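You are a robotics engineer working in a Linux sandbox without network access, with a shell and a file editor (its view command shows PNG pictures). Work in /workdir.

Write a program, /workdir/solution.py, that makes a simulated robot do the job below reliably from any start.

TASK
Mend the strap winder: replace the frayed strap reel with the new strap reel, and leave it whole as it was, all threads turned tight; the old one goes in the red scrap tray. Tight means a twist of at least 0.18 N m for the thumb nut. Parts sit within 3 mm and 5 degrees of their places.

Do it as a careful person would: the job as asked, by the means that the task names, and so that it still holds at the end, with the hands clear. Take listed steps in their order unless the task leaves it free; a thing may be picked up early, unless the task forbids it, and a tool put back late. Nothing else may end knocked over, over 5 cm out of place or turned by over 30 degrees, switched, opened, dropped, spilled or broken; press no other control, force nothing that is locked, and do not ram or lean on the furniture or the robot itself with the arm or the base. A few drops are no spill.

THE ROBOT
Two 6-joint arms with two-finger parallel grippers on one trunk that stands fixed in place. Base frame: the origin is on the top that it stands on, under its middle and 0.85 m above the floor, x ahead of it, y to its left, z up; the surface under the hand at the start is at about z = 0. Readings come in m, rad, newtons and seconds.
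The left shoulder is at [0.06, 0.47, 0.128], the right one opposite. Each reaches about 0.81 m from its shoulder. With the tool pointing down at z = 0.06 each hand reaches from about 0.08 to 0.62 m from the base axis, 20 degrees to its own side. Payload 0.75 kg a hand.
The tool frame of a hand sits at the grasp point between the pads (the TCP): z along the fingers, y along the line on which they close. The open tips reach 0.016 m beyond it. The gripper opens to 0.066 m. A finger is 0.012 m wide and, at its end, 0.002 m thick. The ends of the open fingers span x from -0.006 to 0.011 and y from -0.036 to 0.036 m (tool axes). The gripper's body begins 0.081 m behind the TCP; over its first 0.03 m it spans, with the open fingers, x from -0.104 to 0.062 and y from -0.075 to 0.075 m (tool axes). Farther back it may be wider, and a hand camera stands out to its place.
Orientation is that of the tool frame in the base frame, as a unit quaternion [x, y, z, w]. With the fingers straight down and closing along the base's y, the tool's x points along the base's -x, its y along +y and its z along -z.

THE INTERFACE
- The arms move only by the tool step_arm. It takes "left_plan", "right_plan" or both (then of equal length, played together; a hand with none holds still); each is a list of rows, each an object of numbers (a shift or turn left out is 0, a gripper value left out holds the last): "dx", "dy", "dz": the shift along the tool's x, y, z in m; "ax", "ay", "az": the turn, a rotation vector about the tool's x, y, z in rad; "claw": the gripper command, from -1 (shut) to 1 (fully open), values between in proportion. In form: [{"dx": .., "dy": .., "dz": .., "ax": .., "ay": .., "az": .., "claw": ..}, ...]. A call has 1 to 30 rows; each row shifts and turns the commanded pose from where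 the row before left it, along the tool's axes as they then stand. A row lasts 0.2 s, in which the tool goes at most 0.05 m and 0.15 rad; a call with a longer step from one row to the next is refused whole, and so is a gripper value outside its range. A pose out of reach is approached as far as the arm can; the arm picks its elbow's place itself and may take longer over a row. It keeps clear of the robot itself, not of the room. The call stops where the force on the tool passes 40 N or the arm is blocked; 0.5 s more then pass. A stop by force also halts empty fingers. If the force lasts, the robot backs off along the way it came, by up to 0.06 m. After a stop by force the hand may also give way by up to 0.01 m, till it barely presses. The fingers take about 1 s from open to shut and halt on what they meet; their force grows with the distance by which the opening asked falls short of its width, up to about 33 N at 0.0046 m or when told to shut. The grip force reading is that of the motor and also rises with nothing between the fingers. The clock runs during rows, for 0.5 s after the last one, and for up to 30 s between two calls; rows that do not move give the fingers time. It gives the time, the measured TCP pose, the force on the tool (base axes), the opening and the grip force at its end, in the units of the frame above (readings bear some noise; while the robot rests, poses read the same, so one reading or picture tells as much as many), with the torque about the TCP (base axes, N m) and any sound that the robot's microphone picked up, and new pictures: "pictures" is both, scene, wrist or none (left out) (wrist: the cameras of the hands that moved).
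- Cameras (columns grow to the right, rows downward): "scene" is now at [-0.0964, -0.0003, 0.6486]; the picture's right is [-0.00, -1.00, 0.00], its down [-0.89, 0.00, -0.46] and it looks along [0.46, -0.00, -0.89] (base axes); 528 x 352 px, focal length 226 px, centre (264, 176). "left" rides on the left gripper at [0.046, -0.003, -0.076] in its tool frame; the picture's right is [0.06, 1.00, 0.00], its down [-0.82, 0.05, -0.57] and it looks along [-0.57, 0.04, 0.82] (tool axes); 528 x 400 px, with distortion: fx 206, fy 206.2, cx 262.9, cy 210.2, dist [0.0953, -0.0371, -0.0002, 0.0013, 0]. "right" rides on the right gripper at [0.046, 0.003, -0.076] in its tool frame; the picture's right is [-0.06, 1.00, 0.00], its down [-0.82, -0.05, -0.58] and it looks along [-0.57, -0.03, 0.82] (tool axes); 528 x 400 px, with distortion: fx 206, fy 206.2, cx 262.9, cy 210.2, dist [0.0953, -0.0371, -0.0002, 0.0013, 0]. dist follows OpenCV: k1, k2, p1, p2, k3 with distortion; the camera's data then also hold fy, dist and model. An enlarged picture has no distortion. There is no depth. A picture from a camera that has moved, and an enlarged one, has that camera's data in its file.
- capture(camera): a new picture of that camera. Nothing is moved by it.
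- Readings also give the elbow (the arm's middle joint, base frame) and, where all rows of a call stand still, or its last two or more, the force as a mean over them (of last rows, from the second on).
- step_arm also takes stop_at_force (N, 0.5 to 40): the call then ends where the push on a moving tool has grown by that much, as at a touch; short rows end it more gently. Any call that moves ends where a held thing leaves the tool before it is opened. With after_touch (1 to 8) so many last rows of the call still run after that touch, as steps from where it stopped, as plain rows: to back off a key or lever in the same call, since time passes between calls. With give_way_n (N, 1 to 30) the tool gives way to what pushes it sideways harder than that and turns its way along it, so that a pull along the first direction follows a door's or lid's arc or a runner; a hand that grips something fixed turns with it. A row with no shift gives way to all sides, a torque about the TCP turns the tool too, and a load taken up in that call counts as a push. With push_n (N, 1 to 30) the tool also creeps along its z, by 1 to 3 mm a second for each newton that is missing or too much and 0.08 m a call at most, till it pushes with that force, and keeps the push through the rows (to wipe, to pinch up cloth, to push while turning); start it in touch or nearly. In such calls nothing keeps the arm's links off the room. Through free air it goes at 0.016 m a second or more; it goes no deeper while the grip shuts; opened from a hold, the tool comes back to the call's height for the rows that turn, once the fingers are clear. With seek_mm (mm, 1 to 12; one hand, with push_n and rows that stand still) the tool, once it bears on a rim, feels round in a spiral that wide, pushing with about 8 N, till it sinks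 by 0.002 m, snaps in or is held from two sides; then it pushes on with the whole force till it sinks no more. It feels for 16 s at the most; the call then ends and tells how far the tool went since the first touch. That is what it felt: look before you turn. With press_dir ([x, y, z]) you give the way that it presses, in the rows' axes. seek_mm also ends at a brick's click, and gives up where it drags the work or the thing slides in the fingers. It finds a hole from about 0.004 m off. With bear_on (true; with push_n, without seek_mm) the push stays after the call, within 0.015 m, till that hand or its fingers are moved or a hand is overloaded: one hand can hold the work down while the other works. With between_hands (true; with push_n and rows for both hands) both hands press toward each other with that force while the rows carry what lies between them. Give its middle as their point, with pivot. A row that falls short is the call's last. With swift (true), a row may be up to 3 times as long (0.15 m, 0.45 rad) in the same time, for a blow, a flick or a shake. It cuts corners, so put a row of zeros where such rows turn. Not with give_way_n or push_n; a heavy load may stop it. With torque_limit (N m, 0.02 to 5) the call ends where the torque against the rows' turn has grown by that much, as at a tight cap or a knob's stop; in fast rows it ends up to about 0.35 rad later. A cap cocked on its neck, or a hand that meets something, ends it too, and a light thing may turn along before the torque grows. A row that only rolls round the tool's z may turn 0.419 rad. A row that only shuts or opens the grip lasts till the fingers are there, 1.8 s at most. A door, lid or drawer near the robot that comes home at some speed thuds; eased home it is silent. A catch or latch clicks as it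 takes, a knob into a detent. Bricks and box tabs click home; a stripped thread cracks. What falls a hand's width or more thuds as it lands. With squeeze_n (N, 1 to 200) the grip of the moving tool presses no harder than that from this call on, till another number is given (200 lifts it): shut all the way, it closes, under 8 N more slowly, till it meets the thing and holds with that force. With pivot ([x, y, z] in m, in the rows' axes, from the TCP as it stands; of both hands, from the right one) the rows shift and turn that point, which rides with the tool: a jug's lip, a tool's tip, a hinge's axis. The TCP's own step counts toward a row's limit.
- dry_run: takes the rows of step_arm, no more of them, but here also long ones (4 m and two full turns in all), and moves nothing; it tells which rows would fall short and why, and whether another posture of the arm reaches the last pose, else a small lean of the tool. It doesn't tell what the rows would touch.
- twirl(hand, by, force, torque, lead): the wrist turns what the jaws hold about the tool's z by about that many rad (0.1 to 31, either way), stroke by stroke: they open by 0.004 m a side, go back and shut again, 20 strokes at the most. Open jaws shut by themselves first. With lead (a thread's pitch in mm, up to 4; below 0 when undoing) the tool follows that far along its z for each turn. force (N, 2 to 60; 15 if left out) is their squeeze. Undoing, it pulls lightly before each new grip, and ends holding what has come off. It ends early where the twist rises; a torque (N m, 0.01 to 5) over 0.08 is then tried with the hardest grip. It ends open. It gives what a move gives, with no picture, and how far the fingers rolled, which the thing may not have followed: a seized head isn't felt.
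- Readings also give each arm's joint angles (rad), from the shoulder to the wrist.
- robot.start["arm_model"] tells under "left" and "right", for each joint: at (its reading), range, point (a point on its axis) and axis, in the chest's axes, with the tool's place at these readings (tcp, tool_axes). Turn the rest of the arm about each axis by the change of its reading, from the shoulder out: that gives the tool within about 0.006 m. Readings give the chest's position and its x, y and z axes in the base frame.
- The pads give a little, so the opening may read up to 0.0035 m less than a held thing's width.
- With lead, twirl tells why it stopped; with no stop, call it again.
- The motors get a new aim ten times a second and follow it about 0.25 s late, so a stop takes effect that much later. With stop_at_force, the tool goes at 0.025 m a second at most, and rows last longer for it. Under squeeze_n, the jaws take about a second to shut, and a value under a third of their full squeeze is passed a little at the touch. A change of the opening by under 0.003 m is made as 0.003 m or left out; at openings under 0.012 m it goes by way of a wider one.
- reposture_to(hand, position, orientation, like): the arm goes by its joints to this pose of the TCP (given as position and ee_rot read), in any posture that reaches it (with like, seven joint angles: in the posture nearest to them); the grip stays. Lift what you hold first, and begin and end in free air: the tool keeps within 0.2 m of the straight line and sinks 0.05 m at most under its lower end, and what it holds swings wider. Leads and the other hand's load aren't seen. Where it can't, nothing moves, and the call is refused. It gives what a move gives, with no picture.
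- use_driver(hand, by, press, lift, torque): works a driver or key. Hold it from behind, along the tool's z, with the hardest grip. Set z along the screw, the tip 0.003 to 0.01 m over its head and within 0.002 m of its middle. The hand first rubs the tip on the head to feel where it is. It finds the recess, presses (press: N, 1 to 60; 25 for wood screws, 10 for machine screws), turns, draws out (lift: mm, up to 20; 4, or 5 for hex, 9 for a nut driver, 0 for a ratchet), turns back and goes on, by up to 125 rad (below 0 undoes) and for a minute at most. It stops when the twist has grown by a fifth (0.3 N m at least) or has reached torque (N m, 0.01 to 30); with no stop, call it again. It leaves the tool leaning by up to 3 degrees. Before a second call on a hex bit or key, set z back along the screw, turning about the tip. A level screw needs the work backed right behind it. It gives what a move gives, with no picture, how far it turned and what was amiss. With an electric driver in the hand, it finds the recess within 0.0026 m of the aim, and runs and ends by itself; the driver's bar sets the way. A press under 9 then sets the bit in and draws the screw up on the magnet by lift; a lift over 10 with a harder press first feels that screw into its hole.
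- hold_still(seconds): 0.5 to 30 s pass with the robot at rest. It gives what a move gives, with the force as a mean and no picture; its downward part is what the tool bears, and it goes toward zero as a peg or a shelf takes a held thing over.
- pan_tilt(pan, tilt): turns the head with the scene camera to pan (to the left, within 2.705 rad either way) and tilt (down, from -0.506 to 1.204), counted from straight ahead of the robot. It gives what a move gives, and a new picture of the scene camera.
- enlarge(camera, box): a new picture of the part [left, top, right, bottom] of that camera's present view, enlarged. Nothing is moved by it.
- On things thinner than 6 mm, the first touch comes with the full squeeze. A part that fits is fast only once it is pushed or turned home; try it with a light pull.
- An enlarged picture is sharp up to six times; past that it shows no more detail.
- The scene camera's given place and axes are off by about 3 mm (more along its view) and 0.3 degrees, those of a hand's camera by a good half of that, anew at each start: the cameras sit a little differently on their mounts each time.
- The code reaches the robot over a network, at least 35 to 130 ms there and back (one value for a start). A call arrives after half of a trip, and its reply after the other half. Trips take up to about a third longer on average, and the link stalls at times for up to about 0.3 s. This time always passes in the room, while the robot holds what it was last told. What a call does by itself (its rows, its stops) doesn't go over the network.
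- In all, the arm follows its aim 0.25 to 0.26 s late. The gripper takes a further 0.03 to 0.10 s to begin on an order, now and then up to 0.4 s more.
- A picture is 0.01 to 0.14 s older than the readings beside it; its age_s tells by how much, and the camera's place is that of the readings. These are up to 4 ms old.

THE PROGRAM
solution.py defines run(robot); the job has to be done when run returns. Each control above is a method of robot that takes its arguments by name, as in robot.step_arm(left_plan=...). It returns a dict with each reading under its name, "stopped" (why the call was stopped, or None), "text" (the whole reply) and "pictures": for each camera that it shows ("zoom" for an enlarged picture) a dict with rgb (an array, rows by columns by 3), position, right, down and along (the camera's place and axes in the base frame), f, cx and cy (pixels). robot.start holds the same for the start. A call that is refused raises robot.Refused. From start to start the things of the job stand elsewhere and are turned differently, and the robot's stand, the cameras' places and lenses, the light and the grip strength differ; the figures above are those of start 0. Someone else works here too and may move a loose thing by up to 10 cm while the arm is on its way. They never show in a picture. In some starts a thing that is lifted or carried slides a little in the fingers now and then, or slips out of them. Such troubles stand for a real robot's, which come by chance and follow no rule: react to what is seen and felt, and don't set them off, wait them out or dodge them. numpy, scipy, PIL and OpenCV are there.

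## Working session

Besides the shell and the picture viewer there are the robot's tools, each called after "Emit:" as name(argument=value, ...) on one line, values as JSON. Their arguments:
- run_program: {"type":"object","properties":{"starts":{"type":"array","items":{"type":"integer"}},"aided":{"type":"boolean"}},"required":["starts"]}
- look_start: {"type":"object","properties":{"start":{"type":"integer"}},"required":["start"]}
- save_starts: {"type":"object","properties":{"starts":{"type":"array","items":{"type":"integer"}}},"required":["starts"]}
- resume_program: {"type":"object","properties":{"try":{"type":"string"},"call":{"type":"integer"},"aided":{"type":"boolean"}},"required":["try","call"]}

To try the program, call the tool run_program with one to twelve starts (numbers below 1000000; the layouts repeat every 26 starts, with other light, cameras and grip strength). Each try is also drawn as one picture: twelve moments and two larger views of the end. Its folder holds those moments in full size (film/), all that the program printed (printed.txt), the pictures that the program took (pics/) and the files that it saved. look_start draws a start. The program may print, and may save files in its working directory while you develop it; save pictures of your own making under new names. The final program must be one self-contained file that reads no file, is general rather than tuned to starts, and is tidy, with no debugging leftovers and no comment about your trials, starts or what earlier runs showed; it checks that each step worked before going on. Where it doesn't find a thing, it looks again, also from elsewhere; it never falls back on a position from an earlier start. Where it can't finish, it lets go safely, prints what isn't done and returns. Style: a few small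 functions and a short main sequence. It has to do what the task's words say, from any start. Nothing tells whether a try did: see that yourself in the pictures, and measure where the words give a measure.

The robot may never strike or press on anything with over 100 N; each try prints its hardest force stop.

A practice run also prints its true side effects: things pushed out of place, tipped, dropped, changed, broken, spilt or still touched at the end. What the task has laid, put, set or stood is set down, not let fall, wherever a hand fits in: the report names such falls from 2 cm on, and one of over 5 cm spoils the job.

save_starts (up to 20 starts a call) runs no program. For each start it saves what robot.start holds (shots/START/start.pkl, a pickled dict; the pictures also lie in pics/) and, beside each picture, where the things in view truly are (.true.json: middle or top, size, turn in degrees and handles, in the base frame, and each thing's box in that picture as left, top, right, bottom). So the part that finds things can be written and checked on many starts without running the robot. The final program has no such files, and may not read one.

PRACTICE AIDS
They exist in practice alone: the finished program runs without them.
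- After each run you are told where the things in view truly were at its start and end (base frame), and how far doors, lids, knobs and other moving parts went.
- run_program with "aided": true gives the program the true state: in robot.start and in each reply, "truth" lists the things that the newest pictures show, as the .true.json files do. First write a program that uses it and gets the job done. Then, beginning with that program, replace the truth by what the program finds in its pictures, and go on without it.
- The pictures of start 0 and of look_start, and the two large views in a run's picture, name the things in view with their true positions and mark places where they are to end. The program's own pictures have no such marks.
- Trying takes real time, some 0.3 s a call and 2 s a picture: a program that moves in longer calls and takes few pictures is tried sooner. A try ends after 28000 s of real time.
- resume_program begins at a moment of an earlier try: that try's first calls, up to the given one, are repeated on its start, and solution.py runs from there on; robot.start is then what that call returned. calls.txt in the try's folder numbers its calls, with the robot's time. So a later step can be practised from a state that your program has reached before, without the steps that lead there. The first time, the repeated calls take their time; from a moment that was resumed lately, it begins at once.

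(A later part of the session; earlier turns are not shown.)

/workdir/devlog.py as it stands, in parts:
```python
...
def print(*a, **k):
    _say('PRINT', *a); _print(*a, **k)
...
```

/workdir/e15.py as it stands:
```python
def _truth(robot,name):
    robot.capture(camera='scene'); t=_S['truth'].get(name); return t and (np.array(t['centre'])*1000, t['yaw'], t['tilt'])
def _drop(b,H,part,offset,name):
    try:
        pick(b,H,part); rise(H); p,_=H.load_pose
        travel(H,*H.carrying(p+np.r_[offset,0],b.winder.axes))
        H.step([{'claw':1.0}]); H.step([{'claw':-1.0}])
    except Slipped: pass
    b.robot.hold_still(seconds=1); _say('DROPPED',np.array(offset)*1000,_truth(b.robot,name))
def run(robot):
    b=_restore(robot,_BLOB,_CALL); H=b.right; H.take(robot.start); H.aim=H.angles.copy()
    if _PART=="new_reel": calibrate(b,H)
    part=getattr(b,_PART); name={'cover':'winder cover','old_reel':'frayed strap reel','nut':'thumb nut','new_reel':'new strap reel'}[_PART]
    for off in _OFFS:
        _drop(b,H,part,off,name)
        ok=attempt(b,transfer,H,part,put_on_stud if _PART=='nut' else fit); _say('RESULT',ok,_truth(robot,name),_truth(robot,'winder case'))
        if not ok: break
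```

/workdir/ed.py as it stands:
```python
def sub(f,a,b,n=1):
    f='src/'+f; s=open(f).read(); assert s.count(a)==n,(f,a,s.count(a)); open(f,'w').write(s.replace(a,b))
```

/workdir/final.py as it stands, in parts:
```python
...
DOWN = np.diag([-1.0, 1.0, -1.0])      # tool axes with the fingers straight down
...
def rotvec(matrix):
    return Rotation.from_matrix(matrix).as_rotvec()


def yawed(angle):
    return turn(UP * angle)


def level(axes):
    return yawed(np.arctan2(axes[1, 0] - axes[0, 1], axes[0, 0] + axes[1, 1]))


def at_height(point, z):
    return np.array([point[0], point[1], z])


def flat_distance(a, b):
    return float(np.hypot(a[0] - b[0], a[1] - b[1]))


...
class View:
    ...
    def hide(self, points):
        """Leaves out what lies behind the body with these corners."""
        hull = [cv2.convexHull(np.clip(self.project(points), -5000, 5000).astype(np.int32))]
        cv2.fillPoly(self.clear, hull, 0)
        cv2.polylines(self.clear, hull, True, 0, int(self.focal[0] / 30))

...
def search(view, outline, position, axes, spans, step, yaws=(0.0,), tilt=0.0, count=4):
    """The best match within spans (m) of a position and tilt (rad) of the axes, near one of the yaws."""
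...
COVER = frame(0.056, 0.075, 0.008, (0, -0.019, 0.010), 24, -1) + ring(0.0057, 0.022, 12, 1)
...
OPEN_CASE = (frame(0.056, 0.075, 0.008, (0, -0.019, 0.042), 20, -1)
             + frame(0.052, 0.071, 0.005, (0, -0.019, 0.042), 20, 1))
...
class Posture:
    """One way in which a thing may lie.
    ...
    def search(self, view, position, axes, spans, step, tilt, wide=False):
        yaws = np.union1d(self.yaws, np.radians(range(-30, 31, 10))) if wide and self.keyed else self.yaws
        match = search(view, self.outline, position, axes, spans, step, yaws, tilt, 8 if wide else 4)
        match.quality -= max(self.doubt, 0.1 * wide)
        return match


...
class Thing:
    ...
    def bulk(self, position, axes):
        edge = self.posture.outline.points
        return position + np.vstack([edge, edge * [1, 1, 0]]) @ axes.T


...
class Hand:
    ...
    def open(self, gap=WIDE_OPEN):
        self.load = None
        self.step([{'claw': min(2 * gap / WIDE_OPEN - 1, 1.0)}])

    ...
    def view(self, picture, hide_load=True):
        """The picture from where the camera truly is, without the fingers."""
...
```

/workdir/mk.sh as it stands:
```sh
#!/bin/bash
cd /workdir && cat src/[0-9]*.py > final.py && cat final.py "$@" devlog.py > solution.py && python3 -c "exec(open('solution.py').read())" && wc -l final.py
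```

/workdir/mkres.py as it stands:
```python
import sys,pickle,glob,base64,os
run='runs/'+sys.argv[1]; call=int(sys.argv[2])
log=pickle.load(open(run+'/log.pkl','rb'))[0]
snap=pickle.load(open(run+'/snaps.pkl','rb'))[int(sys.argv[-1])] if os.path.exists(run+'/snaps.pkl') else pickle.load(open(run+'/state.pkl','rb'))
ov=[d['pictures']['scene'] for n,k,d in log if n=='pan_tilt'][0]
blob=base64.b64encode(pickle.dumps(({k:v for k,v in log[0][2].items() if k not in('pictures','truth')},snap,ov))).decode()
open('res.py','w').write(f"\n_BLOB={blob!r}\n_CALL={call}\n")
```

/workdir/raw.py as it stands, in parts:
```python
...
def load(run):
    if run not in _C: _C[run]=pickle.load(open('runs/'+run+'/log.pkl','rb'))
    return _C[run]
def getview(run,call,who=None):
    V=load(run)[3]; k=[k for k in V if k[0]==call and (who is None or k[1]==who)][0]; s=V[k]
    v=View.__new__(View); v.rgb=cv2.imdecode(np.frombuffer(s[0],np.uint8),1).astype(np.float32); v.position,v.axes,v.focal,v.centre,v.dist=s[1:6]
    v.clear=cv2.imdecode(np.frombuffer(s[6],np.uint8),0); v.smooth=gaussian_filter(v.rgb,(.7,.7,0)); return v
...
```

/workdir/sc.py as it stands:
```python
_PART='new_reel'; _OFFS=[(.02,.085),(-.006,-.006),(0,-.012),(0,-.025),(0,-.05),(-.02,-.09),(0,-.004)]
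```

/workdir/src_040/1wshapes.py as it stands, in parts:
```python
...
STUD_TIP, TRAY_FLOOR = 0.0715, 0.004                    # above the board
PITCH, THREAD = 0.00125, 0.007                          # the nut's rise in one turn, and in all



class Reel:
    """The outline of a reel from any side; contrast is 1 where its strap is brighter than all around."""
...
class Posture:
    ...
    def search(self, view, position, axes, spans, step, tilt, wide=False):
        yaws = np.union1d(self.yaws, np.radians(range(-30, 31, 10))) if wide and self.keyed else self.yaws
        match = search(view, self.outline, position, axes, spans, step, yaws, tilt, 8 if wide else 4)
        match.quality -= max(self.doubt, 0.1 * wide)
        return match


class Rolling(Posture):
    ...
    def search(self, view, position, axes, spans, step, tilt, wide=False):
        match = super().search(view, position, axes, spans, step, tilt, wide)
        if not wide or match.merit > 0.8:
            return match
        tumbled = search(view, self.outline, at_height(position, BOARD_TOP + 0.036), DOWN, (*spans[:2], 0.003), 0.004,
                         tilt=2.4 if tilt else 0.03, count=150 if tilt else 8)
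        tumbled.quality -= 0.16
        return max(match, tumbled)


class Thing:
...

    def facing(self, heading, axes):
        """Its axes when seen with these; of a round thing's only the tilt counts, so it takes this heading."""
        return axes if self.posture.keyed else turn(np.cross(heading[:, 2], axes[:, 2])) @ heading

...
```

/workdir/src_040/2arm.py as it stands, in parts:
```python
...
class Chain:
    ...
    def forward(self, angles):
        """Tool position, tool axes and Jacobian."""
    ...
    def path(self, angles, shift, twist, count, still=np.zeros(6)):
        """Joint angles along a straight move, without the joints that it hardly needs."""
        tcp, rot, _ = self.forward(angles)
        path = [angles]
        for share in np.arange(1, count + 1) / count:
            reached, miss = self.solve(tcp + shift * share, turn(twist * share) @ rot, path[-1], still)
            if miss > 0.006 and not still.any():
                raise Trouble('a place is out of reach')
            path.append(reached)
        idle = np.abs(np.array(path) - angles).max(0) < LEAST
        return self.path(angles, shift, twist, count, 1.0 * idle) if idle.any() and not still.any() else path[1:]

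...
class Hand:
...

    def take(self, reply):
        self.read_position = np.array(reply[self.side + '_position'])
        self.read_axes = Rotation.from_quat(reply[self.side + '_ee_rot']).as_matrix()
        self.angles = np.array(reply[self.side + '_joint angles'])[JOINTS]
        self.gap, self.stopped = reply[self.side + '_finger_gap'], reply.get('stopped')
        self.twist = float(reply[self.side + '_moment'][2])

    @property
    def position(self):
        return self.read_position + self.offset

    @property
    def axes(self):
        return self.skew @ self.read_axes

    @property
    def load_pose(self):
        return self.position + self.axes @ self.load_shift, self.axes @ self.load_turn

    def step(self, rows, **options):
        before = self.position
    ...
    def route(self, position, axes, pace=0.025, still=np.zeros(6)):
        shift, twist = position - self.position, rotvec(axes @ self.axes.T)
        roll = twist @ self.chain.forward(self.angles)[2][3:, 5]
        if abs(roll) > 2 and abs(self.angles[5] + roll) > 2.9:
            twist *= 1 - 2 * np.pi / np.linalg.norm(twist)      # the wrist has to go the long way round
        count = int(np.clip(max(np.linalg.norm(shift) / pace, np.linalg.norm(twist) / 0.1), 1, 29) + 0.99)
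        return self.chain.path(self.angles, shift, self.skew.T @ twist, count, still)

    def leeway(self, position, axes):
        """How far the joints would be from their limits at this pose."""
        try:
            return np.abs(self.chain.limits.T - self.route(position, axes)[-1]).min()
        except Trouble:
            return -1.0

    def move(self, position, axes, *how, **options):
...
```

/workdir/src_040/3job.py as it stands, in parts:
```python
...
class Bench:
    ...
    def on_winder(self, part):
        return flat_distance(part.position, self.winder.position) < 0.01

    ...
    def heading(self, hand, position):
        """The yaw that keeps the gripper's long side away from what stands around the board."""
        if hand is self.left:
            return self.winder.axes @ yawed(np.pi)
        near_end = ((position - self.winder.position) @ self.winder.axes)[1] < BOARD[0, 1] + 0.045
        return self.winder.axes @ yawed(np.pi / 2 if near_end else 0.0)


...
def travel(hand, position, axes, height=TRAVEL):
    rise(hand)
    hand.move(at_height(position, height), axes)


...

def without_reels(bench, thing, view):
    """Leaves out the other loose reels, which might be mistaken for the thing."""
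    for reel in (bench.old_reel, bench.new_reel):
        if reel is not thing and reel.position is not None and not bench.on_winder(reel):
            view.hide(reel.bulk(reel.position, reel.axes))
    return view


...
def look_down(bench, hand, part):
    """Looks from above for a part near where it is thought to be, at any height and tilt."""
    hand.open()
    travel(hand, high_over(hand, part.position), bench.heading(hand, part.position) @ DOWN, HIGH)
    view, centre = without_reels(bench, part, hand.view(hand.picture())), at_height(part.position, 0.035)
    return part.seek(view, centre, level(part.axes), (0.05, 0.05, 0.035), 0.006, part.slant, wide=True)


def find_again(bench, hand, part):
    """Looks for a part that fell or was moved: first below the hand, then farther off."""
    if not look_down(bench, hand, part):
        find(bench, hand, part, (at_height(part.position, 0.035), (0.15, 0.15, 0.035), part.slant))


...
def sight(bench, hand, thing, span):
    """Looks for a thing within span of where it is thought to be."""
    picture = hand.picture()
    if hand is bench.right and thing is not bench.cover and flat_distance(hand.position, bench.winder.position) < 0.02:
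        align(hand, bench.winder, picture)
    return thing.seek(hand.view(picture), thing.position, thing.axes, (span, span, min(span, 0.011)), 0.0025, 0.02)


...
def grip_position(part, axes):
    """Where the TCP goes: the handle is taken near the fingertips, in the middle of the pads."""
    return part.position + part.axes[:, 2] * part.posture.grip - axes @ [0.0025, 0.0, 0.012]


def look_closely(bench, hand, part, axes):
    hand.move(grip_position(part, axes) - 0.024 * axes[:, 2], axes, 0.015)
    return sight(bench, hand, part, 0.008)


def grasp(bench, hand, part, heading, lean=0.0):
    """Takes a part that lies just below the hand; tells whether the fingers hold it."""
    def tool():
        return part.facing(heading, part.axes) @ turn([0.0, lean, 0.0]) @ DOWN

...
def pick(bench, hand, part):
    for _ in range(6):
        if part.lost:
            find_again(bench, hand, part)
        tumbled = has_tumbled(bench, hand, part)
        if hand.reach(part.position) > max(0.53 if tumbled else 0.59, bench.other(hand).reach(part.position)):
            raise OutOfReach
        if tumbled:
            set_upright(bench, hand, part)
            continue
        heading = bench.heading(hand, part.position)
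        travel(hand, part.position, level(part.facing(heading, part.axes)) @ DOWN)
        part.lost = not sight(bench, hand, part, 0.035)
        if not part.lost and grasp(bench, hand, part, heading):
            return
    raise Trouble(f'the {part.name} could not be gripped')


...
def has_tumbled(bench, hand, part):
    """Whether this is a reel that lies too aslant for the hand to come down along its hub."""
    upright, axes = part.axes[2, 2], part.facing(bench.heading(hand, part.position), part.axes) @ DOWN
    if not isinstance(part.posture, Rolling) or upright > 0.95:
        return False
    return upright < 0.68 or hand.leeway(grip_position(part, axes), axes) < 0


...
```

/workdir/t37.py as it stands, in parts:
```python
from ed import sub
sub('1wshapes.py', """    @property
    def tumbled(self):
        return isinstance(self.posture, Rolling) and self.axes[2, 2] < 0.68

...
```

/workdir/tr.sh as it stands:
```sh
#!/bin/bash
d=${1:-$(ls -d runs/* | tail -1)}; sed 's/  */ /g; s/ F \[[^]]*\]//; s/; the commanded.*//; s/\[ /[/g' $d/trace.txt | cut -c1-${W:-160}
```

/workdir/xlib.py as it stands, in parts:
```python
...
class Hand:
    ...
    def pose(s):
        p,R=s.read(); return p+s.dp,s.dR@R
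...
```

```bash
cd /workdir && ./tr.sh | grep -E "DROPPED|RESULT|PRINT|STOP|set_upright|lay_down|Error|look_down|see find" | cut -c1-170 | head -70
```

```text
 152 252.2 DROPPED [20. 85.] None
 155 255.7 see look_down NEW_REEL q0.83 s1.00 at [346.4 -111.5 41.9] d [-0.2 -0.1 6.9] rot [48.9 -0.8 1.6] 
 155 255.7 see look_down NEW_REEL q0.86 s1.00 at [346.4 -111.5 41.9] d [-0.2 -0.1 -3.1] rot [-121.5 54.9 25. ] 
 155 255.7 set_upright right new reel
 158 271.2 see look_down NEW_REEL q0.89 s1.00 at [346.3 -111.8 41.6] d [-0.1 -0.3 6.6] rot [48.8 -0.8 1.6] 
 158 271.2 see look_down NEW_REEL q0.90 s1.00 at [346.3 -111.8 41.4] d [-0.1 -0.3 -3.6] rot [-130.7 13.5 6.2] 
 168 302.0 lay_down right
 179 327.6 see look_down NEW_REEL q1.00 s1.00 at [198.5 3.2 10.2] d [-30.7 7.9 -24.8] rot [0.7 -0. 0. ] 
 208 363.9 RESULT True None None
 223 382.9 DROPPED [-6. -6.] None
 226 385.9 see look_down NEW_REEL q0.39 s1.00 at [391.6 -54.2 -6.9] d [39.3 -37.7 -41.9] rot [0. 12.8 0. ] FAIL
 226 385.9 see look_down NEW_REEL q0.93 s1.00 at [354.6 -46.9 59.5] d [2.3 -30.5 14.5] rot [-88. 17.4 -2.3] 
 226 385.9 set_upright right new reel
 229 400.4 see look_down NEW_REEL q0.38 s1.00 at [374.4 -32.6 28.9] d [19.8 14.3 -6.1] rot [9.1 21.7 0.2] FAIL
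 229 400.4 see look_down NEW_REEL q0.95 s1.00 at [355.1 -46.9 60. ] d [0.5 0.1 15. ] rot [-87.9 18.6 -0.8] 
 240 424.9 lay_down right
 251 452.2 see look_down NEW_REEL q1.00 s1.00 at [234.4 0.9 10.3] d [5.2 5.7 -24.7] rot [-0.1 -0.9 0. ] 
 277 485.1 RESULT True None None
 292 504.0 DROPPED [0. -12.] None
 295 508.0 see look_down NEW_REEL q0.36 s1.00 at [373.2 2.9 31.7] d [11.7 24.6 -3.3] rot [-15. 23. 0.4] FAIL
 295 508.0 see look_down NEW_REEL q0.84 s1.00 at [362. -32.2 52.5] d [0.5 -10.4 7.5] rot [-123.7 6. 4.8] 
 295 508.0 set_upright right new reel
 298 522.4 see look_down NEW_REEL q0.43 s0.99 at [369.9 -5.4 73.6] d [7.9 26.8 38.6] rot [-35.8 3.9 -1.3] FAIL
 298 522.4 see look_down NEW_REEL q0.91 s1.00 at [362.5 -32.1 51.9] d [0.5 0.1 6.9] rot [-123.6 8.1 5.8] 
 314 568.3 see look_down NEW_REEL q0.38 s1.00 at [399.4 -64.2 22.3] d [36.7 -33.2 -12.7] rot [22.7 -9.1 -0.1] FAIL
 314 568.3 see look_down NEW_REEL q0.87 s1.00 at [365.6 -33.7 63. ] d [2.9 -2.7 18. ] rot [-102.8 -5.4 1. ] 
 314 568.3 set_upright right new reel
 317 584.2 see look_down NEW_REEL q0.38 s1.00 at [374.8 -13. 35.9] d [9.2 20.7 0.9] rot [-1.7 23.7 -1.5] FAIL
 317 584.2 see look_down NEW_REEL q0.87 s1.00 at [365.7 -34. 62.5] d [0.1 -0.3 17.5] rot [-103.1 -7.4 -0.6] 
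 327 614.3 lay_down right
 338 639.7 see look_down NEW_REEL q1.00 s1.00 at [215.8 12.3 10.1] d [-13.4 17. -24.9] rot [-0.1 -0.9 -0. ] 
 379 703.8 RESULT True None None
 394 722.6 DROPPED [0. -25.] None
 397 726.5 see look_down NEW_REEL q0.39 s0.97 at [387.5 4.8 42.9] d [26.7 42.1 7.9] rot [-35.3 -3.2 0.4] FAIL
 397 726.5 see look_down NEW_REEL q0.86 s1.00 at [361.1 -32.9 51.7] d [0.3 4.4 6.7] rot [-122. -21. -4.1] 
 397 726.5 set_upright right new reel
 400 742.4 see look_down NEW_REEL q0.42 s0.99 at [379.7 9.6 17.9] d [18.6 42.5 -17.1] rot [11.9 25.7 0. ] FAIL
 400 742.4 see look_down NEW_REEL q0.90 s1.00 at [360.8 -33.2 51.4] d [-0.3 -0.3 6.4] rot [-122.6 -18.4 -2.6] 
 416 790.4 see look_down NEW_REEL q0.39 s1.00 at [331.9 -9.4 28.5] d [-29.3 22.8 -6.5] rot [4.9 33.1 0.7] FAIL
 416 790.4 see look_down NEW_REEL q0.89 s1.00 at [359.8 -39.6 64.3] d [-1.4 -7.3 19.3] rot [-83.3 -17.3 -5.8] 
 416 790.4 set_upright right new reel
 419 806.0 see look_down NEW_REEL q0.39 s1.00 at [398.6 -68.6 21.4] d [38.7 -29. -13.6] rot [39.1 13.5 -1.3] FAIL
 419 806.0 see look_down NEW_REEL q0.86 s1.00 at [360. -39.5 63.1] d [0.1 0.1 18.1] rot [-83.6 -13.3 -1.6] 
 430 830.8 lay_down right
 441 857.1 see look_down NEW_REEL q1.00 s1.00 at [233.9 2.7 10.4] d [4.7 7.4 -24.6] rot [-0. -1.2 0.1] 
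 475 908.2 RESULT True None None
 490 928.0 DROPPED [0. -50.] None
 493 931.8 see look_down NEW_REEL q0.91 s1.00 at [364.1 -62.1 33.3] d [1. -1.3 -1.7] rot [-26.1 -1.3 -1.6] 
 538 982.8 PRINT Trouble: the new reel could not be gripped.
 586 1036.6 PRINT Trouble: the new reel could not be gripped.
 634 1092.1 PRINT Trouble: the new reel could not be gripped.
 682 1148.0 PRINT Trouble: the new reel could not be gripped.
 730 1202.9 PRINT Trouble: the new reel could not be gripped.
 779 1257.3 PRINT Trouble: the new reel could not be gripped.
 779 1257.3 PRINT Trouble: the new reel could not be put in its place.
 781 1257.3 RESULT False None None
```

```bash
cd /workdir && ./tr.sh | awk '$1>=493 && $1<=512' | cut -c1-170; ls runs/041_start107/pics | tail -3; cat raw.py | head -20
```

```text
 493 931.8 see look_down NEW_REEL q0.91 s1.00 at [364.1 -62.1 33.3] d [1. -1.3 -1.7] rot [-26.1 -1.3 -1.6] 
 494 934.0 mv r [364.1 -62.1 137. ] err [-0.6 -0.7 -3.4] [-0.5 0.3 -0. ] gap 0.0661
 495 934.0 see sight NEW_REEL q0.86 s1.00 at [364.4 -62.9 33.3] d [0.3 -0.8 0.1] rot [-0.3 0.2 -0.1] 
 497 937.1 mv r [366.1 -35. 90.9] err [0.1 -0.9 9.4] [3.9 -2.8 0.8] gap 0.0521
 498 937.1 see sight NEW_REEL q0.92 s0.90 at [365.9 -62.8 32.7] d [1.6 0.2 -0.6] rot [-0.3 -0.7 0.3] 
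 499 938.1 mv r [367.4 -44.9 68.6] err [-1.2 9.1 31.7] [4.2 -2.1 0.7] gap 0.0521
 500 939.7 mv r [366.2 -35.8 137. ] err [-4.2 2.5 -5.3] [0.3 -0.1 0.6] gap 0.0528
 501 940.9 mv r [365.9 -62.8 137. ] err [0.2 -0.3 0.5] [0.2 -0.1 0.1] gap 0.0528
 502 940.9 see sight NEW_REEL q0.81 s1.00 at [364.7 -61.1 33.5] d [-1.2 1.7 0.7] rot [0.5 1.2 -0.6] 
 504 943.5 mv r [367.1 -33.3 91.1] err [-2. -3.6 11.2] [5.7 -0.3 0.1] gap 0.0528
 505 943.5 see sight NEW_REEL q0.86 s0.89 at [366.3 -61.1 32.9] d [1.6 -0. -0.6] rot [-0.2 -0.6 0.3] 
 506 945.8 mv r [368.2 -43.4 68.8] err [-2.2 3.2 25.8] [2.6 -1.7 0.6] gap 0.0517
 507 947.6 mv r [366. -40.2 137. ] err [3.5 -3.8 -29.6] [-2.9 1.8 -0.2] gap 0.0528
 508 949.0 mv r [366. -40.2 137. ] err [-0.9 -1. -1.5] [-0.1 0.3 0.1] gap 0.0528
 509 949.9 mv r [366.3 -61.1 137. ] err [0.3 0.8 1.9] [0.3 -0.2 0.1] gap 0.0528
 510 949.9 see sight NEW_REEL q0.84 s1.00 at [364.9 -61.1 33.6] d [-1.3 -0. 0.7] rot [0.3 0.6 -0.3] 
 512 952.8 mv r [367.2 -33.4 91.3] err [0.6 -1.5 8.1] [4.2 -2.7 1.4] gap 0.0517
837_scene.png
838_scene.json
838_scene.png
import sys,pickle,cv2,numpy as np
exec(open('final.py').read())
np.set_printoptions(precision=1,suppress=True,linewidth=200)
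_C={}
def load(run):
    if run not in _C: _C[run]=pickle.load(open('runs/'+run+'/log.pkl','rb'))
    return _C[run]
def getview(run,call,who=None):
    V=load(run)[3]; k=[k for k in V if k[0]==call and (who is None or k[1]==who)][0]; s=V[k]
    v=View.__new__(View); v.rgb=cv2.imdecode(np.frombuffer(s[0],np.uint8),1).astype(np.float32); v.position,v.axes,v.focal,v.centre,v.dist=s[1:6]
    v.clear=cv2.imdecode(np.frombuffer(s[6],np.uint8),0); v.smooth=gaussian_filter(v.rgb,(.7,.7,0)); return v
def draw(v,o=None,m=None,g=.7):
    im=(255*(v.rgb/255)**g).astype(np.uint8).copy()
    if o is not None:
        o=o.seen_from((v.position-m.position)@m.axes)
        for u in v.project(m.position+o.points@m.axes.T):
            if np.all(np.abs(u)<1e4): cv2.circle(im,(int(round(u[0]*16)),int(round(u[1]*16))),12,(255,0,255),-1,cv2.LINE_AA,4)
    return im
if __name__=='__main__':
    from m import montage
```

```bash
cd /workdir && cat > t40.py <<'EOF'
from ed import sub
sub('2arm.py', "if miss > 0.006 and not still.any():", "if miss > 0.011 and not still.any():")
sub('2arm.py', '''        """How far the joints would be from their limits at this pose."""
        try:
            return np.abs(self.chain.limits.T - self.route(position, axes)[-1]).min()
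        except Trouble:
            return -1.0
''', '''        """How far the joints would be from their limits at this pose, less the lean that these force on the tool."""
        try:
            angles = self.route(position, axes)[-1]
        except Trouble:
            return -1.0
        lean = np.linalg.norm(rotvec(self.skew @ self.chain.forward(angles)[1] @ axes.T))
        return np.abs(self.chain.limits.T - angles).min() - lean
''')
sub('3job.py', '''def look_closely(bench, hand, part, axes):''', '''def grip_heading(bench, hand, part):
    """A reel that lies aslant beside the stud is taken across its slope, so that the fingers pass the stud."""
    if part.aslant and flat_distance(part.position, bench.winder.position) < 0.07:
        return yawed(np.arctan2(-part.axes[1, 2], -part.axes[0, 2]))
    return bench.heading(hand, part.position)


def look_closely(bench, hand, part, axes):''')
sub('3job.py', '''        heading = bench.heading(hand, part.position)
        travel(hand, part.position, level(''', '''        heading = grip_heading(bench, hand, part)
        travel(hand, part.position, level(''')
sub('3job.py', '''    upright, axes = part.axes[2, 2], part.facing(bench.heading(hand, part.position), part.axes) @ DOWN
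    if not isinstance(part.posture, Rolling) or upright > 0.95:
        return False
    return upright < 0.68 or hand.leeway(grip_position(part, axes), axes) < 0
''', '''    axes = part.facing(grip_heading(bench, hand, part), part.axes) @ DOWN
    return part.aslant and (part.axes[2, 2] < 0.68 or hand.leeway(grip_position(part, axes), axes) < -0.25)
''')
sub('1wshapes.py', '''    def facing(self, heading, axes):''', '''    @property
    def aslant(self):
        """Whether it is a reel that does not lie flat with its hub up."""
        return isinstance(self.posture, Rolling) and self.axes[2, 2] < 0.95

    def facing(self, heading, axes):''')
sub('1wshapes.py', "and in all\n\n\n\n", "and in all\n\n\n")
EOF
python3 t40.py && echo "_PART='new_reel'; _OFFS=[(.03,.137),(0,-.05),(0,-.058),(-.02,-.09),(.095,0),(0,-.004),(-.01,-.04)]" > sc.py && ./mk.sh res.py sc.py e15.py
```

```text
1299 final.py
```

Emit:
resume_program(try="040_start107", call=134)

```text
start 107: the program ran to its end; ended at 530 s after 227 calls; force stops 0; side effects: none; picture: runs/042_start107/film.png
truly, at the start (base frame, m): new strap reel middle [0.333, -0.198, 0.027], turned -43.0 degrees; winder cover middle [0.363, -0.03, 0.056], turned -90.0 degrees; thumb nut middle [0.363, -0.011, 0.076], turned -90.0 degrees; red scrap tray top [0.395, 0.17, 0.013], turned -90.0 degrees; stain spray trigger middle [0.503, 0.153, 0.183], turned to -0.0 degrees (shut 0.0, open 18.0); scrap tray middle [0.395, 0.17, 0.02], turned -90.0 degrees; winder case middle [0.363, -0.03, 0.045], turned -90.0 degrees; winder board middle [0.333, -0.03, 0.012], turned -90.0 degrees; stain spray middle [0.535, 0.158, 0.118], turned -170.0 degrees; rechargeable battery middle [0.498, -0.16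, 0.025], turned -90.0 degrees; rechargeable battery middle [0.498, -0.22, 0.025], turned -90.0 degrees; rechargeable battery middle [0.51, -0.13, 0.025], turned -90.0 degrees; rechargeable battery middle [0.51, -0.19, 0.025], turned -90.0 degrees; grater drum middle [0.38, -0.43, 0.135], turned to 0.0 degrees (shut 0.0, open 360.0); soap flaker crank middle [0.293, -0.43, 0.098], turned to 0.0 degrees (shut 0.0, open 360.0); sprayer pump handle middle [0.63, 0.02, 0.241], slid to 0.0 (shut 0.0, open 0.09)
truly, at the end (base frame, m): new strap reel middle [0.47, -0.009, 0.03], turned -133.0 degrees; winder cover middle [0.133, -0.14, 0.011], turned -89.0 degrees; thumb nut middle [0.247, -0.116, 0.018], turned 50.0 degrees; frayed strap reel middle [0.399, 0.173, 0.031], turned -88.0 degrees; red scrap tray top [0.395, 0.17, 0.013], turned -90.0 degrees; winder case middle [0.362, -0.031, 0.045], turned -90.0 degrees; rechargeable battery middle [0.51, -0.13, 0.025], turned -90.0 degrees; pressure sprayer middle [0.63, 0.013, 0.105], turned 90.0 degrees; winder board middle [0.333, -0.03, 0.012], turned -90.0 degrees; stain spray trigger middle [0.503, 0.153, 0.183], turned to -0.0 degrees (shut 0.0, open 18.0); rechargeable battery middle [0.498, -0.16, 0.025], turned -90.0 degrees; stain spray middle [0.535, 0.158, 0.118], turned -170.0 degrees; sprayer pump handle middle [0.63, 0.02, 0.241], slid to 0.0 (shut 0.0, open 0.09); rechargeable battery middle [0.51, -0.19, 0.025], turned -90.0 degrees; scrap tray middle [0.395, 0.17, 0.02], turned -90.0 degrees; rechargeable battery middle [0.498, -0.22, 0.025], turned -90.0 degrees
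truly, parts that move: stain spray trigger turns from 0 (shut) to 18 (open) degrees: -0 at the start, -0 to -0 on the way, -0 at the end; grater drum turns from 0 (shut) to 360 (open) degrees: 0 at the start, 0 to 0 on the way, 0 at the end; soap flaker crank turns from 0 (shut) to 360 (open) degrees: 0 at the start, 0 to 0 on the way, 0 at the end; sprayer pump handle slides from 0 (shut) to 90 (open) mm: 0 at the start, 0 to 0 on the way, 0 at the end; flake drawer slides from 0 (shut) to 80 (open) mm: 0 at the start, 0 to 0 on the way, 0 at the end; charger lid turns from 0 (shut) to 100 (open) degrees: -0 at the start, -0 to -0 on the way, -0 at the end; fourth charger contact slides from 0 (shut) to 4 (open) mm: -0 at the start, -0 to -0 on the way, -0 at the end; first charger contact slides from 0 (shut) to 4 (open) mm: -0 at the start, -0 to -0 on the way, -0 at the end
Trouble: a place is out of reach.
Trouble: a place is out of reach.
Trouble: a place is out of reach.
Trouble: a place is out of reach.
Trouble: a place is out of reach.
Trouble: a place is out of reach.
Trouble: the new reel could not be put in its place.
```

```bash
cd /workdir && ./tr.sh | grep -E "DROPPED|RESULT|PRINT|STOP|set_upright|lay_down|Error|look_down|see find" | grep -v FAIL | cut -c1-150 | head -60
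```

```text
 151 251.7 DROPPED [30. 137.] None
 154 254.7 see look_down NEW_REEL q0.93 s1.00 at [358.7 -64.9 34.4] d [-1.8 -4.9 -0.6] rot [-27.4 -0.4 -0.2] 
 182 294.6 RESULT True None None
 198 314.4 DROPPED [0. -50.] None
 201 317.4 see look_down NEW_REEL q0.96 s1.00 at [359.1 -63.1 33.9] d [0.1 -2.8 -1.1] rot [-26.6 -0.1 0.6] 
 230 360.1 RESULT True None None
 244 377.6 DROPPED [0. -58.] None
 247 380.6 see look_down NEW_REEL q0.97 s1.00 at [357.2 -69.6 35.7] d [-2. -2.5 0.7] rot [-28.6 -0.3 -0.2] 
 275 421.4 RESULT True None None
 290 440.3 DROPPED [-20. -90.] None
 293 443.3 see look_down NEW_REEL q0.91 s1.00 at [337.1 -100.4 52. ] d [-0.9 0.6 17. ] rot [0.2 -0.3 0. ] 
 320 475.6 RESULT True None None
 335 494.5 DROPPED [95. 0.] None
 340 500.3 see look_down NEW_REEL q0.89 s0.78 at [461.9 -7. 12.9] d [1.8 1. -22.1] rot [-0.7 16.5 0.2] 
 340 500.3 see look_down NEW_REEL q0.65 s0.78 at [476.1 -4.6 44.7] d [16. 3.3 -0.3] rot [-4.7 143.9 21.3] 
 343 516.1 PRINT Trouble: a place is out of reach.
 346 518.6 PRINT Trouble: a place is out of reach.
 349 521.0 PRINT Trouble: a place is out of reach.
 352 523.4 PRINT Trouble: a place is out of reach.
 356 527.1 PRINT Trouble: a place is out of reach.
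 359 529.5 PRINT Trouble: a place is out of reach.
 359 529.5 PRINT Trouble: the new reel could not be put in its place.
 361 529.5 RESULT False None None
```

```bash
cd /workdir && c=$(grep "fit_cover" runs/040_start107/trace.txt | awk '{print $1}'); echo $c; grep "fit_and_tighten_nut" runs/040_start107/trace.txt; python3 mkres.py 040_start107 $c && echo "_PART='cover'; _OFFS=[(.16,.08),(-.008,-.004),(-.02,-.012),(-.04,-.025),(-.075,-.045),(-.1,-.06),(.004,.003)]" > sc.py && ./mk.sh res.py sc.py e15.py
```

```text
159
 183  300.1 fit_and_tighten_nut 
1299 final.py
```

Emit:
resume_program(try="040_start107", call=159)

```text
start 107: the program ran to its end; ended at 669 s after 291 calls; force stops 0; side effects: none; picture: runs/043_start107/film.png
truly, at the start (base frame, m): new strap reel middle [0.333, -0.198, 0.027], turned -43.0 degrees; winder cover middle [0.363, -0.03, 0.056], turned -90.0 degrees; thumb nut middle [0.363, -0.011, 0.076], turned -90.0 degrees; red scrap tray top [0.395, 0.17, 0.013], turned -90.0 degrees; stain spray trigger middle [0.503, 0.153, 0.183], turned to -0.0 degrees (shut 0.0, open 18.0); scrap tray middle [0.395, 0.17, 0.02], turned -90.0 degrees; winder case middle [0.363, -0.03, 0.045], turned -90.0 degrees; winder board middle [0.333, -0.03, 0.012], turned -90.0 degrees; stain spray middle [0.535, 0.158, 0.118], turned -170.0 degrees; rechargeable battery middle [0.498, -0.16, 0.025], turned -90.0 degrees; rechargeable battery middle [0.498, -0.22, 0.025], turned -90.0 degrees; rechargeable battery middle [0.51, -0.13, 0.025], turned -90.0 degrees; rechargeable battery middle [0.51, -0.19, 0.025], turned -90.0 degrees; grater drum middle [0.38, -0.43, 0.135], turned to 0.0 degrees (shut 0.0, open 360.0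); soap flaker crank middle [0.293, -0.43, 0.098], turned to 0.0 degrees (shut 0.0, open 360.0); sprayer pump handle middle [0.63, 0.02, 0.241], slid to 0.0 (shut 0.0, open 0.09)
truly, at the end (base frame, m): new strap reel middle [0.363, -0.011, 0.031], turned -44.0 degrees; winder cover middle [0.363, -0.03, 0.056], turned -90.0 degrees; thumb nut middle [0.242, -0.121, 0.018], turned 31.0 degrees; frayed strap reel middle [0.399, 0.173, 0.031], turned -88.0 degrees; red scrap tray top [0.395, 0.17, 0.013], turned -90.0 degrees; winder case middle [0.363, -0.03, 0.045], turned -90.0 degrees; winder board middle [0.333, -0.03, 0.012], turned -90.0 degrees; rechargeable battery middle [0.51, -0.13, 0.025], turned -90.0 degrees; scrap tray middle [0.395, 0.17, 0.02], turned -90.0 degrees; rechargeable battery middle [0.498, -0.16, 0.025], turned -90.0 degrees; stain spray trigger middle [0.503, 0.153, 0.183], turned to -0.0 degrees (shut 0.0, open 18.0); rechargeable battery middle [0.51, -0.19, 0.025], turned -90.0 degrees; stain spray middle [0.535, 0.158, 0.118], turned -170.0 degrees; rechargeable battery middle [0.498, -0.22, 0.025], turned -90.0 degrees; pressure sprayer middle [0.63, 0.013, 0.105], turned 90.0 degrees; first charger contact middle [0.64, -0.134, 0.065], slid to -0.0 (shut 0.0, open 0.004)
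truly, parts that move: stain spray trigger turns from 0 (shut) to 18 (open) degrees: -0 at the start, -0 to -0 on the way, -0 at the end; grater drum turns from 0 (shut) to 360 (open) degrees: 0 at the start, 0 to 0 on the way, 0 at the end; soap flaker crank turns from 0 (shut) to 360 (open) degrees: 0 at the start, 0 to 0 on the way, 0 at the end; sprayer pump handle slides from 0 (shut) to 90 (open) mm: 0 at the start, 0 to 0 on the way, 0 at the end; flake drawer slides from 0 (shut) to 80 (open) mm: 0 at the start, 0 to 0 on the way, 0 at the end; charger lid turns from 0 (shut) to 100 (open) degrees: -0 at the start, -0 to -0 on the way, -0 at the end; first charger contact slides from 0 (shut) to 4 (open) mm: -0 at the start, -0 to -0 on the way, -0 at the end; sprayer trigger button slides from 0 (shut) to 4 (open) mm: -0 at the start, -0 to -0 on the way, -0 at the end
```

```bash
cd /workdir && ./tr.sh | grep -E "DROPPED|RESULT|PRINT|STOP|set_upright|lay_down|Error|look_down|see find" | cut -c1-150 | head -60
```

```text
 173 286.3 DROPPED [160. 80.] None
 176 289.5 see look_down COVER q0.95 s1.00 at [265.1 -25.7 31.9] d [-21.4 15.2 -3.1] rot [-4.3 -23.6 0.8] 
 198 320.4 RESULT True None None
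 212 337.5 DROPPED [-8. -4.] None
 215 341.4 see look_down COVER q0.97 s0.92 at [348.8 -13.1 71.7] d [-1.6 -0.3 36.7] rot [11.8 -10. -2.6] 
 241 375.2 RESULT True None None
 255 391.6 DROPPED [-20. -12.] None
 258 395.5 see look_down COVER q0.66 s1.00 at [358.3 -9.2 41.4] d [20.4 11.9 6.4] rot [-0.2 -0.2 0.1] 
 259 395.5 see find COVER q0.99 s1.00 at [265. -43.4 31.8] d [-73. -22.3 -3.2] rot [-4. -25.9 -1.5] 
 285 451.0 RESULT True None None
 299 468.5 DROPPED [-40. -25.] None
 302 471.5 see look_down COVER q0.92 s0.82 at [280.2 -35.2 34.2] d [-37.8 0.7 -0.8] rot [-5. -23.4 21.5] 
 325 504.2 RESULT True None None
 339 522.1 DROPPED [-75. -45.] None
 342 525.5 see look_down COVER q0.98 s0.95 at [271.4 -51.6 36.4] d [-13.6 4.2 1.4] rot [-1.6 -14.1 12. ] 
 364 557.1 RESULT True None None
 378 575.4 DROPPED [-100. -60.] None
 381 578.4 see look_down COVER q1.00 s0.82 at [233.4 -81.8 17.2] d [-24.9 -11.5 -17.8] rot [-6.6 -5.6 -16.4] 
 403 610.5 RESULT True None None
 418 629.2 DROPPED [4. 3.] None
 421 632.2 see look_down COVER q0.85 s0.93 at [361.8 -5.6 65.2] d [-2.7 0.1 30.2] rot [15.8 -11. 1.1] 
 450 669.0 RESULT True None None
```

```bash
cd /workdir && cat > t41.py <<'EOF'
import sys,glob,os
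from raw import *
from multiprocessing import Pool
def job(a):
    run,call,who=a
    v=getview(run,call,who)
    s=[s for s in load(run)[2] if s[0]==call and s[2]==who][0]
    snaps=pickle.load(open('runs/'+run+'/snaps.pkl','rb')); w=list(snaps.values())[-1]['winder']
    p=Posture(COVER,(0,-4,4),True)
    m=p.search(v,at_height(w['position'],.035),w['axes'],(.02,.02,.035),.006,.62,wide=True)
    return run,call,who,round(m.quality+.1,2),round(m.seen,2),(m.position-w['position'])*1000, (v.position-w['position'])*1000
jobs=[]
for run in ['036_start29','039_start29','040_start108','040_start109','040_start111','040_start106','029_start100','029_start102','029_start103','042_start107']:
    ks=sorted({(s[0],s[2]) for s in load(run)[2] if s[2] in('look_down','find') and 'REEL' in s[1] and s[0]>60})
    jobs+=[(run,*k) for k in ks[:4]]
with Pool(8) as P:
    for r in P.map(job,jobs): print(*r)
EOF
python3 t41.py
```

```text
036_start29 100 look_down 0.89 0.94 [ 0.1  0.5 32.1] [-56.6   0.7 271.1]
036_start29 101 find 0.76 1.0 [-4.5 -0.9 27. ] [-457.5   12.3  642.4]
036_start29 143 look_down 0.94 0.86 [-1.3  0.7 31.9] [-150.3    7.5  271. ]
036_start29 186 look_down 0.65 0.87 [-3.1  1.5 28.2] [-127.7    4.6  272.7]
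039_start29 100 look_down 0.7 0.9 [-3.1 -0.  32.6] [-89.8   6.5 269.6]
039_start29 108 look_down 0.82 1.0 [ 4.7 -5.4 30.7] [ 38.6  65.6 266. ]
039_start29 123 look_down 0.94 1.0 [ 4.9 -5.2 30.9] [ 41.5  83.1 267.6]
039_start29 126 look_down 0.94 1.0 [ 5.1 -5.1 31.1] [ 30.5  77.4 265.9]
040_start108 119 look_down 0.67 0.22 [-13.1   6.   45.5] [-97.6  12.  261.1]
040_start109 106 look_down 0.85 0.95 [-0.5  1.4 35. ] [-62.8 -14.6 265.2]
040_start111 160 look_down 0.87 0.66 [ 5.2  2.1 31.1] [  -8.8 -167.3  270.5]
040_start106 157 look_down 0.9 1.0 [  2.1 -15.7  26.7] [  76.3 -349.9  267.5]
029_start102 99 find 0.82 1.0 [-20.    8.6  59.6] [-404.5   58.5  642.3]
029_start102 101 find 0.84 1.0 [-20.1   8.7  59.7] [-404.5   58.5  642.3]
029_start102 103 find 0.69 1.0 [-13.9  -4.   76.7] [ -56.2 -138.7  368.7]
029_start102 105 find 0.69 1.0 [-12.1  -5.9  64.3] [ -59.9 -217.9  372.6]
029_start103 133 find 0.91 1.0 [-1.1 -0.4 34.2] [-460.2   12.4  642.4]
029_start103 135 find 0.92 1.0 [-1.  -0.4 34.2] [-460.2   12.4  642.4]
029_start103 137 find 0.84 0.59 [ 4.5 -6.5 12.9] [-109.9  207.7  363. ]
029_start103 139 find 0.9 0.76 [ 3.7  6.3 30.4] [-115.6  128.5  365.9]
042_start107 154 look_down 0.89 0.94 [ 0.3  0.7 32.6] [-41.9 -46.7 264.8]
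042_start107 201 look_down 0.92 0.94 [-0.5  0.2 32.5] [-46.8 -46.5 269.3]
042_start107 247 look_down 0.84 0.94 [-0.7 -0.4 33.1] [-46.4 -54.7 269.2]
042_start107 293 look_down 0.62 0.83 [-1.1 -0.1 33.3] [-67.3 -88.8 264.7]
```

```bash
cd /workdir && cat > t42.py <<'EOF'
from ed import sub
sub('3job.py', '''def without_reels(bench, thing, view):
    """Leaves out the other loose reels, which might be mistaken for the thing."""
    for reel in (bench.old_reel, bench.new_reel):
        if reel is not thing and reel.position is not None and not bench.on_winder(reel):
            view.hide(reel.bulk(reel.position, reel.axes))
    return view
''', '''def without_decoys(bench, thing, view):
    """Leaves out what might be mistaken for the thing: other loose reels and, for the cover, the open case."""
    for reel in (bench.old_reel, bench.new_reel):
        if reel is not thing and reel.position is not None and not bench.on_winder(reel):
            view.hide(reel.bulk(reel.position, reel.axes))
    if thing is bench.cover:
        case = search(view, OPEN_CASE, bench.winder.position, bench.winder.axes, (0.01, 0.01, 0.005), 0.0025, (0.0, 0.05))
        if case:
            view.hide(case.position + OPEN_CASE.points @ case.axes.T)
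    return view
''')
EOF
python3 t42.py; sed -i 's/without_reels/without_decoys/' src/3job.py; ./mk.sh; cat > t43.py <<'EOF'
import sys,glob,os
from raw import *
from multiprocessing import Pool
def job(a):
    run,call,who,kind=a
    v=getview(run,call,who)
    s=[s for s in load(run)[2] if s[0]==call and s[2]==who][0]
    snaps=pickle.load(open('runs/'+run+'/snaps.pkl','rb')); w=list(snaps.values())[-1]['winder']
    case = search(v, OPEN_CASE, w['position'], w['axes'], (0.01, 0.01, 0.005), 0.0025, (0.0, 0.05))
    if case: v.hide(case.position + OPEN_CASE.points @ case.axes.T)
    p=Posture(COVER,(0,-4,4),True)
    if kind=='cover': m=p.search(v,at_height(s[5],.035),w['axes'],(.05,.05,.035) if who!='find' else (.1,.1,.035),.006 if who!='find' else .008,.62,wide=True)
    else: m=p.search(v,at_height(w['position'],.035),w['axes'],(.02,.02,.035),.006,.62,wide=True)
    return kind,run,call,who,'case',round(case.quality,2),'cover',round(m.quality+.1,2),round(m.seen,2),bool(m),(m.position-w['position'])*1000
jobs=[]
for run in ['036_start29','039_start29','040_start109','040_start111','040_start106','029_start103','042_start107']:
    ks=sorted({(s[0],s[2]) for s in load(run)[2] if s[2] in('look_down','find') and 'REEL' in s[1] and s[0]>60})
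    jobs+=[(run,*k,'open') for k in ks[:3]]
for run in ['043_start107','040_start111']:
    ks=sorted({(s[0],s[2]) for s in load(run)[2] if s[2] in('look_down','find') and 'COVER' in s[1]})
    jobs+=[(run,*k,'cover') for k in ks]
for run in ['040_start106','040_start107','040_start108','040_start109','040_start110','040_start112']:
    ks=sorted({(s[0],s[2]) for s in load(run)[2] if s[2]=='align' and 'CLOSED' in s[1]})
    jobs+=[(run,*k,'closed') for k in ks[:2]]
with Pool(8) as P:
    for r in P.map(job,jobs): print(*r)
EOF
python3 t43.py
```

```text
1303 final.py
open 036_start29 100 look_down case 0.98 cover 0.75 0.44 False [-10.6  15.6  -9.6]
open 036_start29 101 find case 0.79 cover 0.47 0.75 False [ 19.1  -8.7 105.2]
open 036_start29 143 look_down case 1.0 cover 0.71 1.0 False [ 15.6  15.6 101.1]
open 039_start29 100 look_down case 0.82 cover 0.59 0.61 False [-14.3   4.2  96.5]
open 039_start29 108 look_down case 0.83 cover 0.47 0.51 False [14.7 11.2 54.7]
open 039_start29 123 look_down case 0.99 cover 0.76 0.45 True [ 20.1   3.8 -28.2]
open 040_start109 106 look_down case 0.94 cover 0.78 0.43 True [18.5 14.5 81. ]
open 040_start111 160 look_down case 1.0 cover 0.84 0.18 False [ -6.3 -11.8  60.2]
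open 040_start106 157 look_down case 0.69 cover 0.67 0.7 False [ 13.4 -21.   25.1]
open 029_start103 133 find case 1.0 cover 0.78 0.81 True [ 21.8 -18.6 102.1]
open 029_start103 135 find case 1.0 cover 0.59 0.81 False [  2.8 -10.6 122.1]
open 029_start103 137 find case 0.98 cover 0.9 0.29 True [ 2.2 -0.6  3.2]
open 042_start107 154 look_down case 0.83 cover 0.55 0.57 False [-4.2 13.6 63.9]
open 042_start107 201 look_down case 0.89 cover 0.55 0.71 False [-4.7  6.7 78.6]
open 042_start107 247 look_down case 0.8 cover 0.55 0.77 False [-4.5  3.2 77.8]
cover 043_start107 176 look_down case 0.68 cover 1.0 0.78 True [-94.4 -15.9  22.7]
cover 043_start107 215 look_down case 0.24 cover 0.97 0.92 True [-10.5  -3.3  62.7]
cover 043_start107 258 look_down case 0.72 cover 0.53 0.57 False [ 23.7 -12.2 101.3]
cover 043_start107 259 find case 0.78 cover 1.0 0.76 True [-94.3 -33.7  22.7]
cover 043_start107 302 look_down case 0.53 cover 0.92 0.82 True [-79.1 -25.4  25.2]
cover 043_start107 342 look_down case 0.65 cover 1.0 0.75 True [-87.9 -41.8  27.2]
cover 043_start107 381 look_down case 0.98 cover 1.0 0.82 True [-125.8  -72.     8.2]
cover 043_start107 421 look_down case 0.34 cover 0.85 0.92 True [ 2.6  4.2 56.3]
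cover 040_start111 78 look_down case 0.5 cover 0.98 0.95 True [-1.1 -0.6 36.4]
closed 040_start106 10 align case 0.37 cover 0.84 0.82 True [-0.5  2.3 34.8]
closed 040_start106 12 align case 0.5 cover 0.86 0.81 True [ 0.3 -0.9 36.6]
closed 040_start107 10 align case 0.47 cover 0.8 0.85 True [ 2.1 -0.  35.9]
closed 040_start107 12 align case 0.49 cover 0.88 0.82 True [ 0.4 -0.4 35.9]
closed 040_start108 10 align case 0.41 cover 0.89 0.89 True [  6.  -10.1  31.4]
closed 040_start108 12 align case 0.49 cover 0.86 0.81 True [ 0.4 -0.8 36.3]
closed 040_start109 10 align case 0.41 cover 0.77 0.89 True [-1.8 -7.9 36. ]
closed 040_start109 12 align case 0.49 cover 0.88 0.82 True [ 0.3 -0.5 35.9]
closed 040_start110 10 align case 0.46 cover 0.8 0.9 True [ 8.8 -1.6 36.6]
closed 040_start110 12 align case 0.49 cover 0.88 0.83 True [ 1.   0.4 36.2]
closed 040_start112 10 align case 0.46 cover 0.86 0.8 True [ 6.6 -1.3 34.9]
closed 040_start112 12 align case 0.49 cover 0.87 0.83 True [ 0.1 -0.7 35.5]
```

```bash
cd /workdir && cat runs/02[4-9]_*/trace.txt runs/03[3-9]_*/trace.txt runs/04*/trace.txt | grep -E "see (find|look_down) " | grep -v FAIL | awk '{for(i=1;i<=NF;i++) if($i ~ /^s[01]\./){s=substr($i,2); if(s<0.7) print $4,$5,$6,$7}}' | sort | uniq -c | sort -k5 | head -30; cat runs/029_*/trace.txt runs/040_*/trace.txt | grep -E "see find " | awk '$1<12 {print $5,$6}' | sort | awk '{a[$1]=a[$1]" "substr($2,2)} END{for(k in a) print k,a[k]}'
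```

```text
NEW_REEL  0.63 0.71 0.73 0.76 0.86 0.87 0.88 0.88 0.89 0.89 0.91 0.92 0.93 0.94 0.94 0.94 0.94 0.95
CLOSED_CASE  0.94 1.00 1.00 1.00 1.00 1.00 1.00 1.00 1.00 1.00 1.00 1.00 1.00 1.00
TRAY  0.88 0.88 0.95 0.99 1.00 1.00 1.00 1.00 1.00 1.00 1.00 1.00 1.00 1.00
```

```bash
cd /workdir && cat > t44.py <<'EOF'
from ed import sub
sub('1wshapes.py', "        match.quality -= max(self.doubt, 0.1 * wide)\n", "        match.quality = (match.merit if wide else match.quality) - max(self.doubt, 0.1 * wide)\n")
sub('1wshapes.py', "        tumbled.quality -= 0.16\n", "        tumbled.quality = tumbled.merit - 0.16\n")
sub('3job.py', '''def find_again(bench, hand, part):
    """Looks for a part that fell or was moved: first below the hand, then farther off."""
    if not look_down(bench, hand, part):
''', '''def find_again(bench, hand, part, nearby):
    """Looks for a part that fell or was moved: below the hand if it may be nearby, then farther off."""
    if not (nearby and look_down(bench, hand, part)):
''')
sub('3job.py', '''    for _ in range(6):
        if part.lost:
            find_again(bench, hand, part)
''', '''    for tries in range(6):
        if part.lost:
            find_again(bench, hand, part, nearby=tries != 3)
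''')
sub('3job.py', '''        part.lost = not sight(bench, hand, part, 0.035)
        if not part.lost and grasp(bench, hand, part, heading):
            return
''', '''        seen = sight(bench, hand, part, 0.035)
        if seen and grasp(bench, hand, part, heading):
            return
        part.lost = not seen or tries > 1
''')
EOF
python3 t44.py; python3 mkres.py 040_start107 183 && echo "_PART='nut'; _OFFS=[(.03,.03),(0.,0.)]" > sc.py; cat e16.py | head -30; grep -n "def pull_off" -A14 src/3job.py
```

```text
def _shot(b,H,p):
    search(H.view(H.picture()),OLD_REEL,p,np.eye(3),[.002]*3,.002,count=1); _say('TRUTH',_S['truth'].get('frayed strap reel'))
def run(robot):
    b=_restore(robot,_BLOB,_CALL)
    for H in (b.left,b.right): H.take(robot.start); H.aim=H.angles.copy()
    H=b.left; p=np.array([.187,.008,0.])
    for h in (.2,.137,.09):
        H.move(at_height(p,h),b.heading(H,p)@DOWN); _shot(b,H,p)
    rise(H)
    out=at_height(p-H.chain.points[0],0); out/=np.linalg.norm(out)
    z=out*np.cos(.75)-UP*np.sin(.75); y=UP*np.cos(.75)+out*np.sin(.75)
    axes=np.c_[np.cross(y,z),y,z]
    if (axes[:,0]@H.axes[:,0])<0: axes=axes*[-1,-1,1]
    for d in (.16,.11,.08):
        H.move(p+UP*.02-z*d,axes); _shot(b,H,p); _say('J',H.angles.round(2).tolist())
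    r=robot.enlarge(camera='left',box=[160,60,400,260]); _Im.fromarray(r['pictures']['zoom']['rgb']).save('zoom.png')
531:def pull_off(bench):
532-    """Lifts the nut a little, and keeps it if the winder stays behind."""
533-    hand, nut = bench.right, bench.nut
534-    pick(bench, hand, nut)
535-    if bench.on_winder(nut):
536-        position, axes = hand.position, hand.axes
537-        for lift in (0.006, 0.012):
538-            hand.move(position + UP * lift, axes, 0.003)
539-        if not (align(hand, bench.winder, hand.picture()) and hand.load_pose[0][2] > bench.seat(nut)[2] + THREAD + 0.003):
540-            hand.move(hand.position - UP * 0.006, axes, 0.003)
541-            hand.open(nut.width + 0.018)
542-
543-
544-def unscrew(bench):
545-    """Turns the nut back until a light pull takes it off the stud."""
```

```bash
cd /workdir && echo "_PART='nut'; _OFFS=[(.02,.02),(-.01,-.01),(-.03,-.03),(-.057,-.05),(-.004,-.002),(-.02,-.015),(-.065,-.06)]" > sc.py && ./mk.sh res.py sc.py e15.py
```

```text
1304 final.py
```

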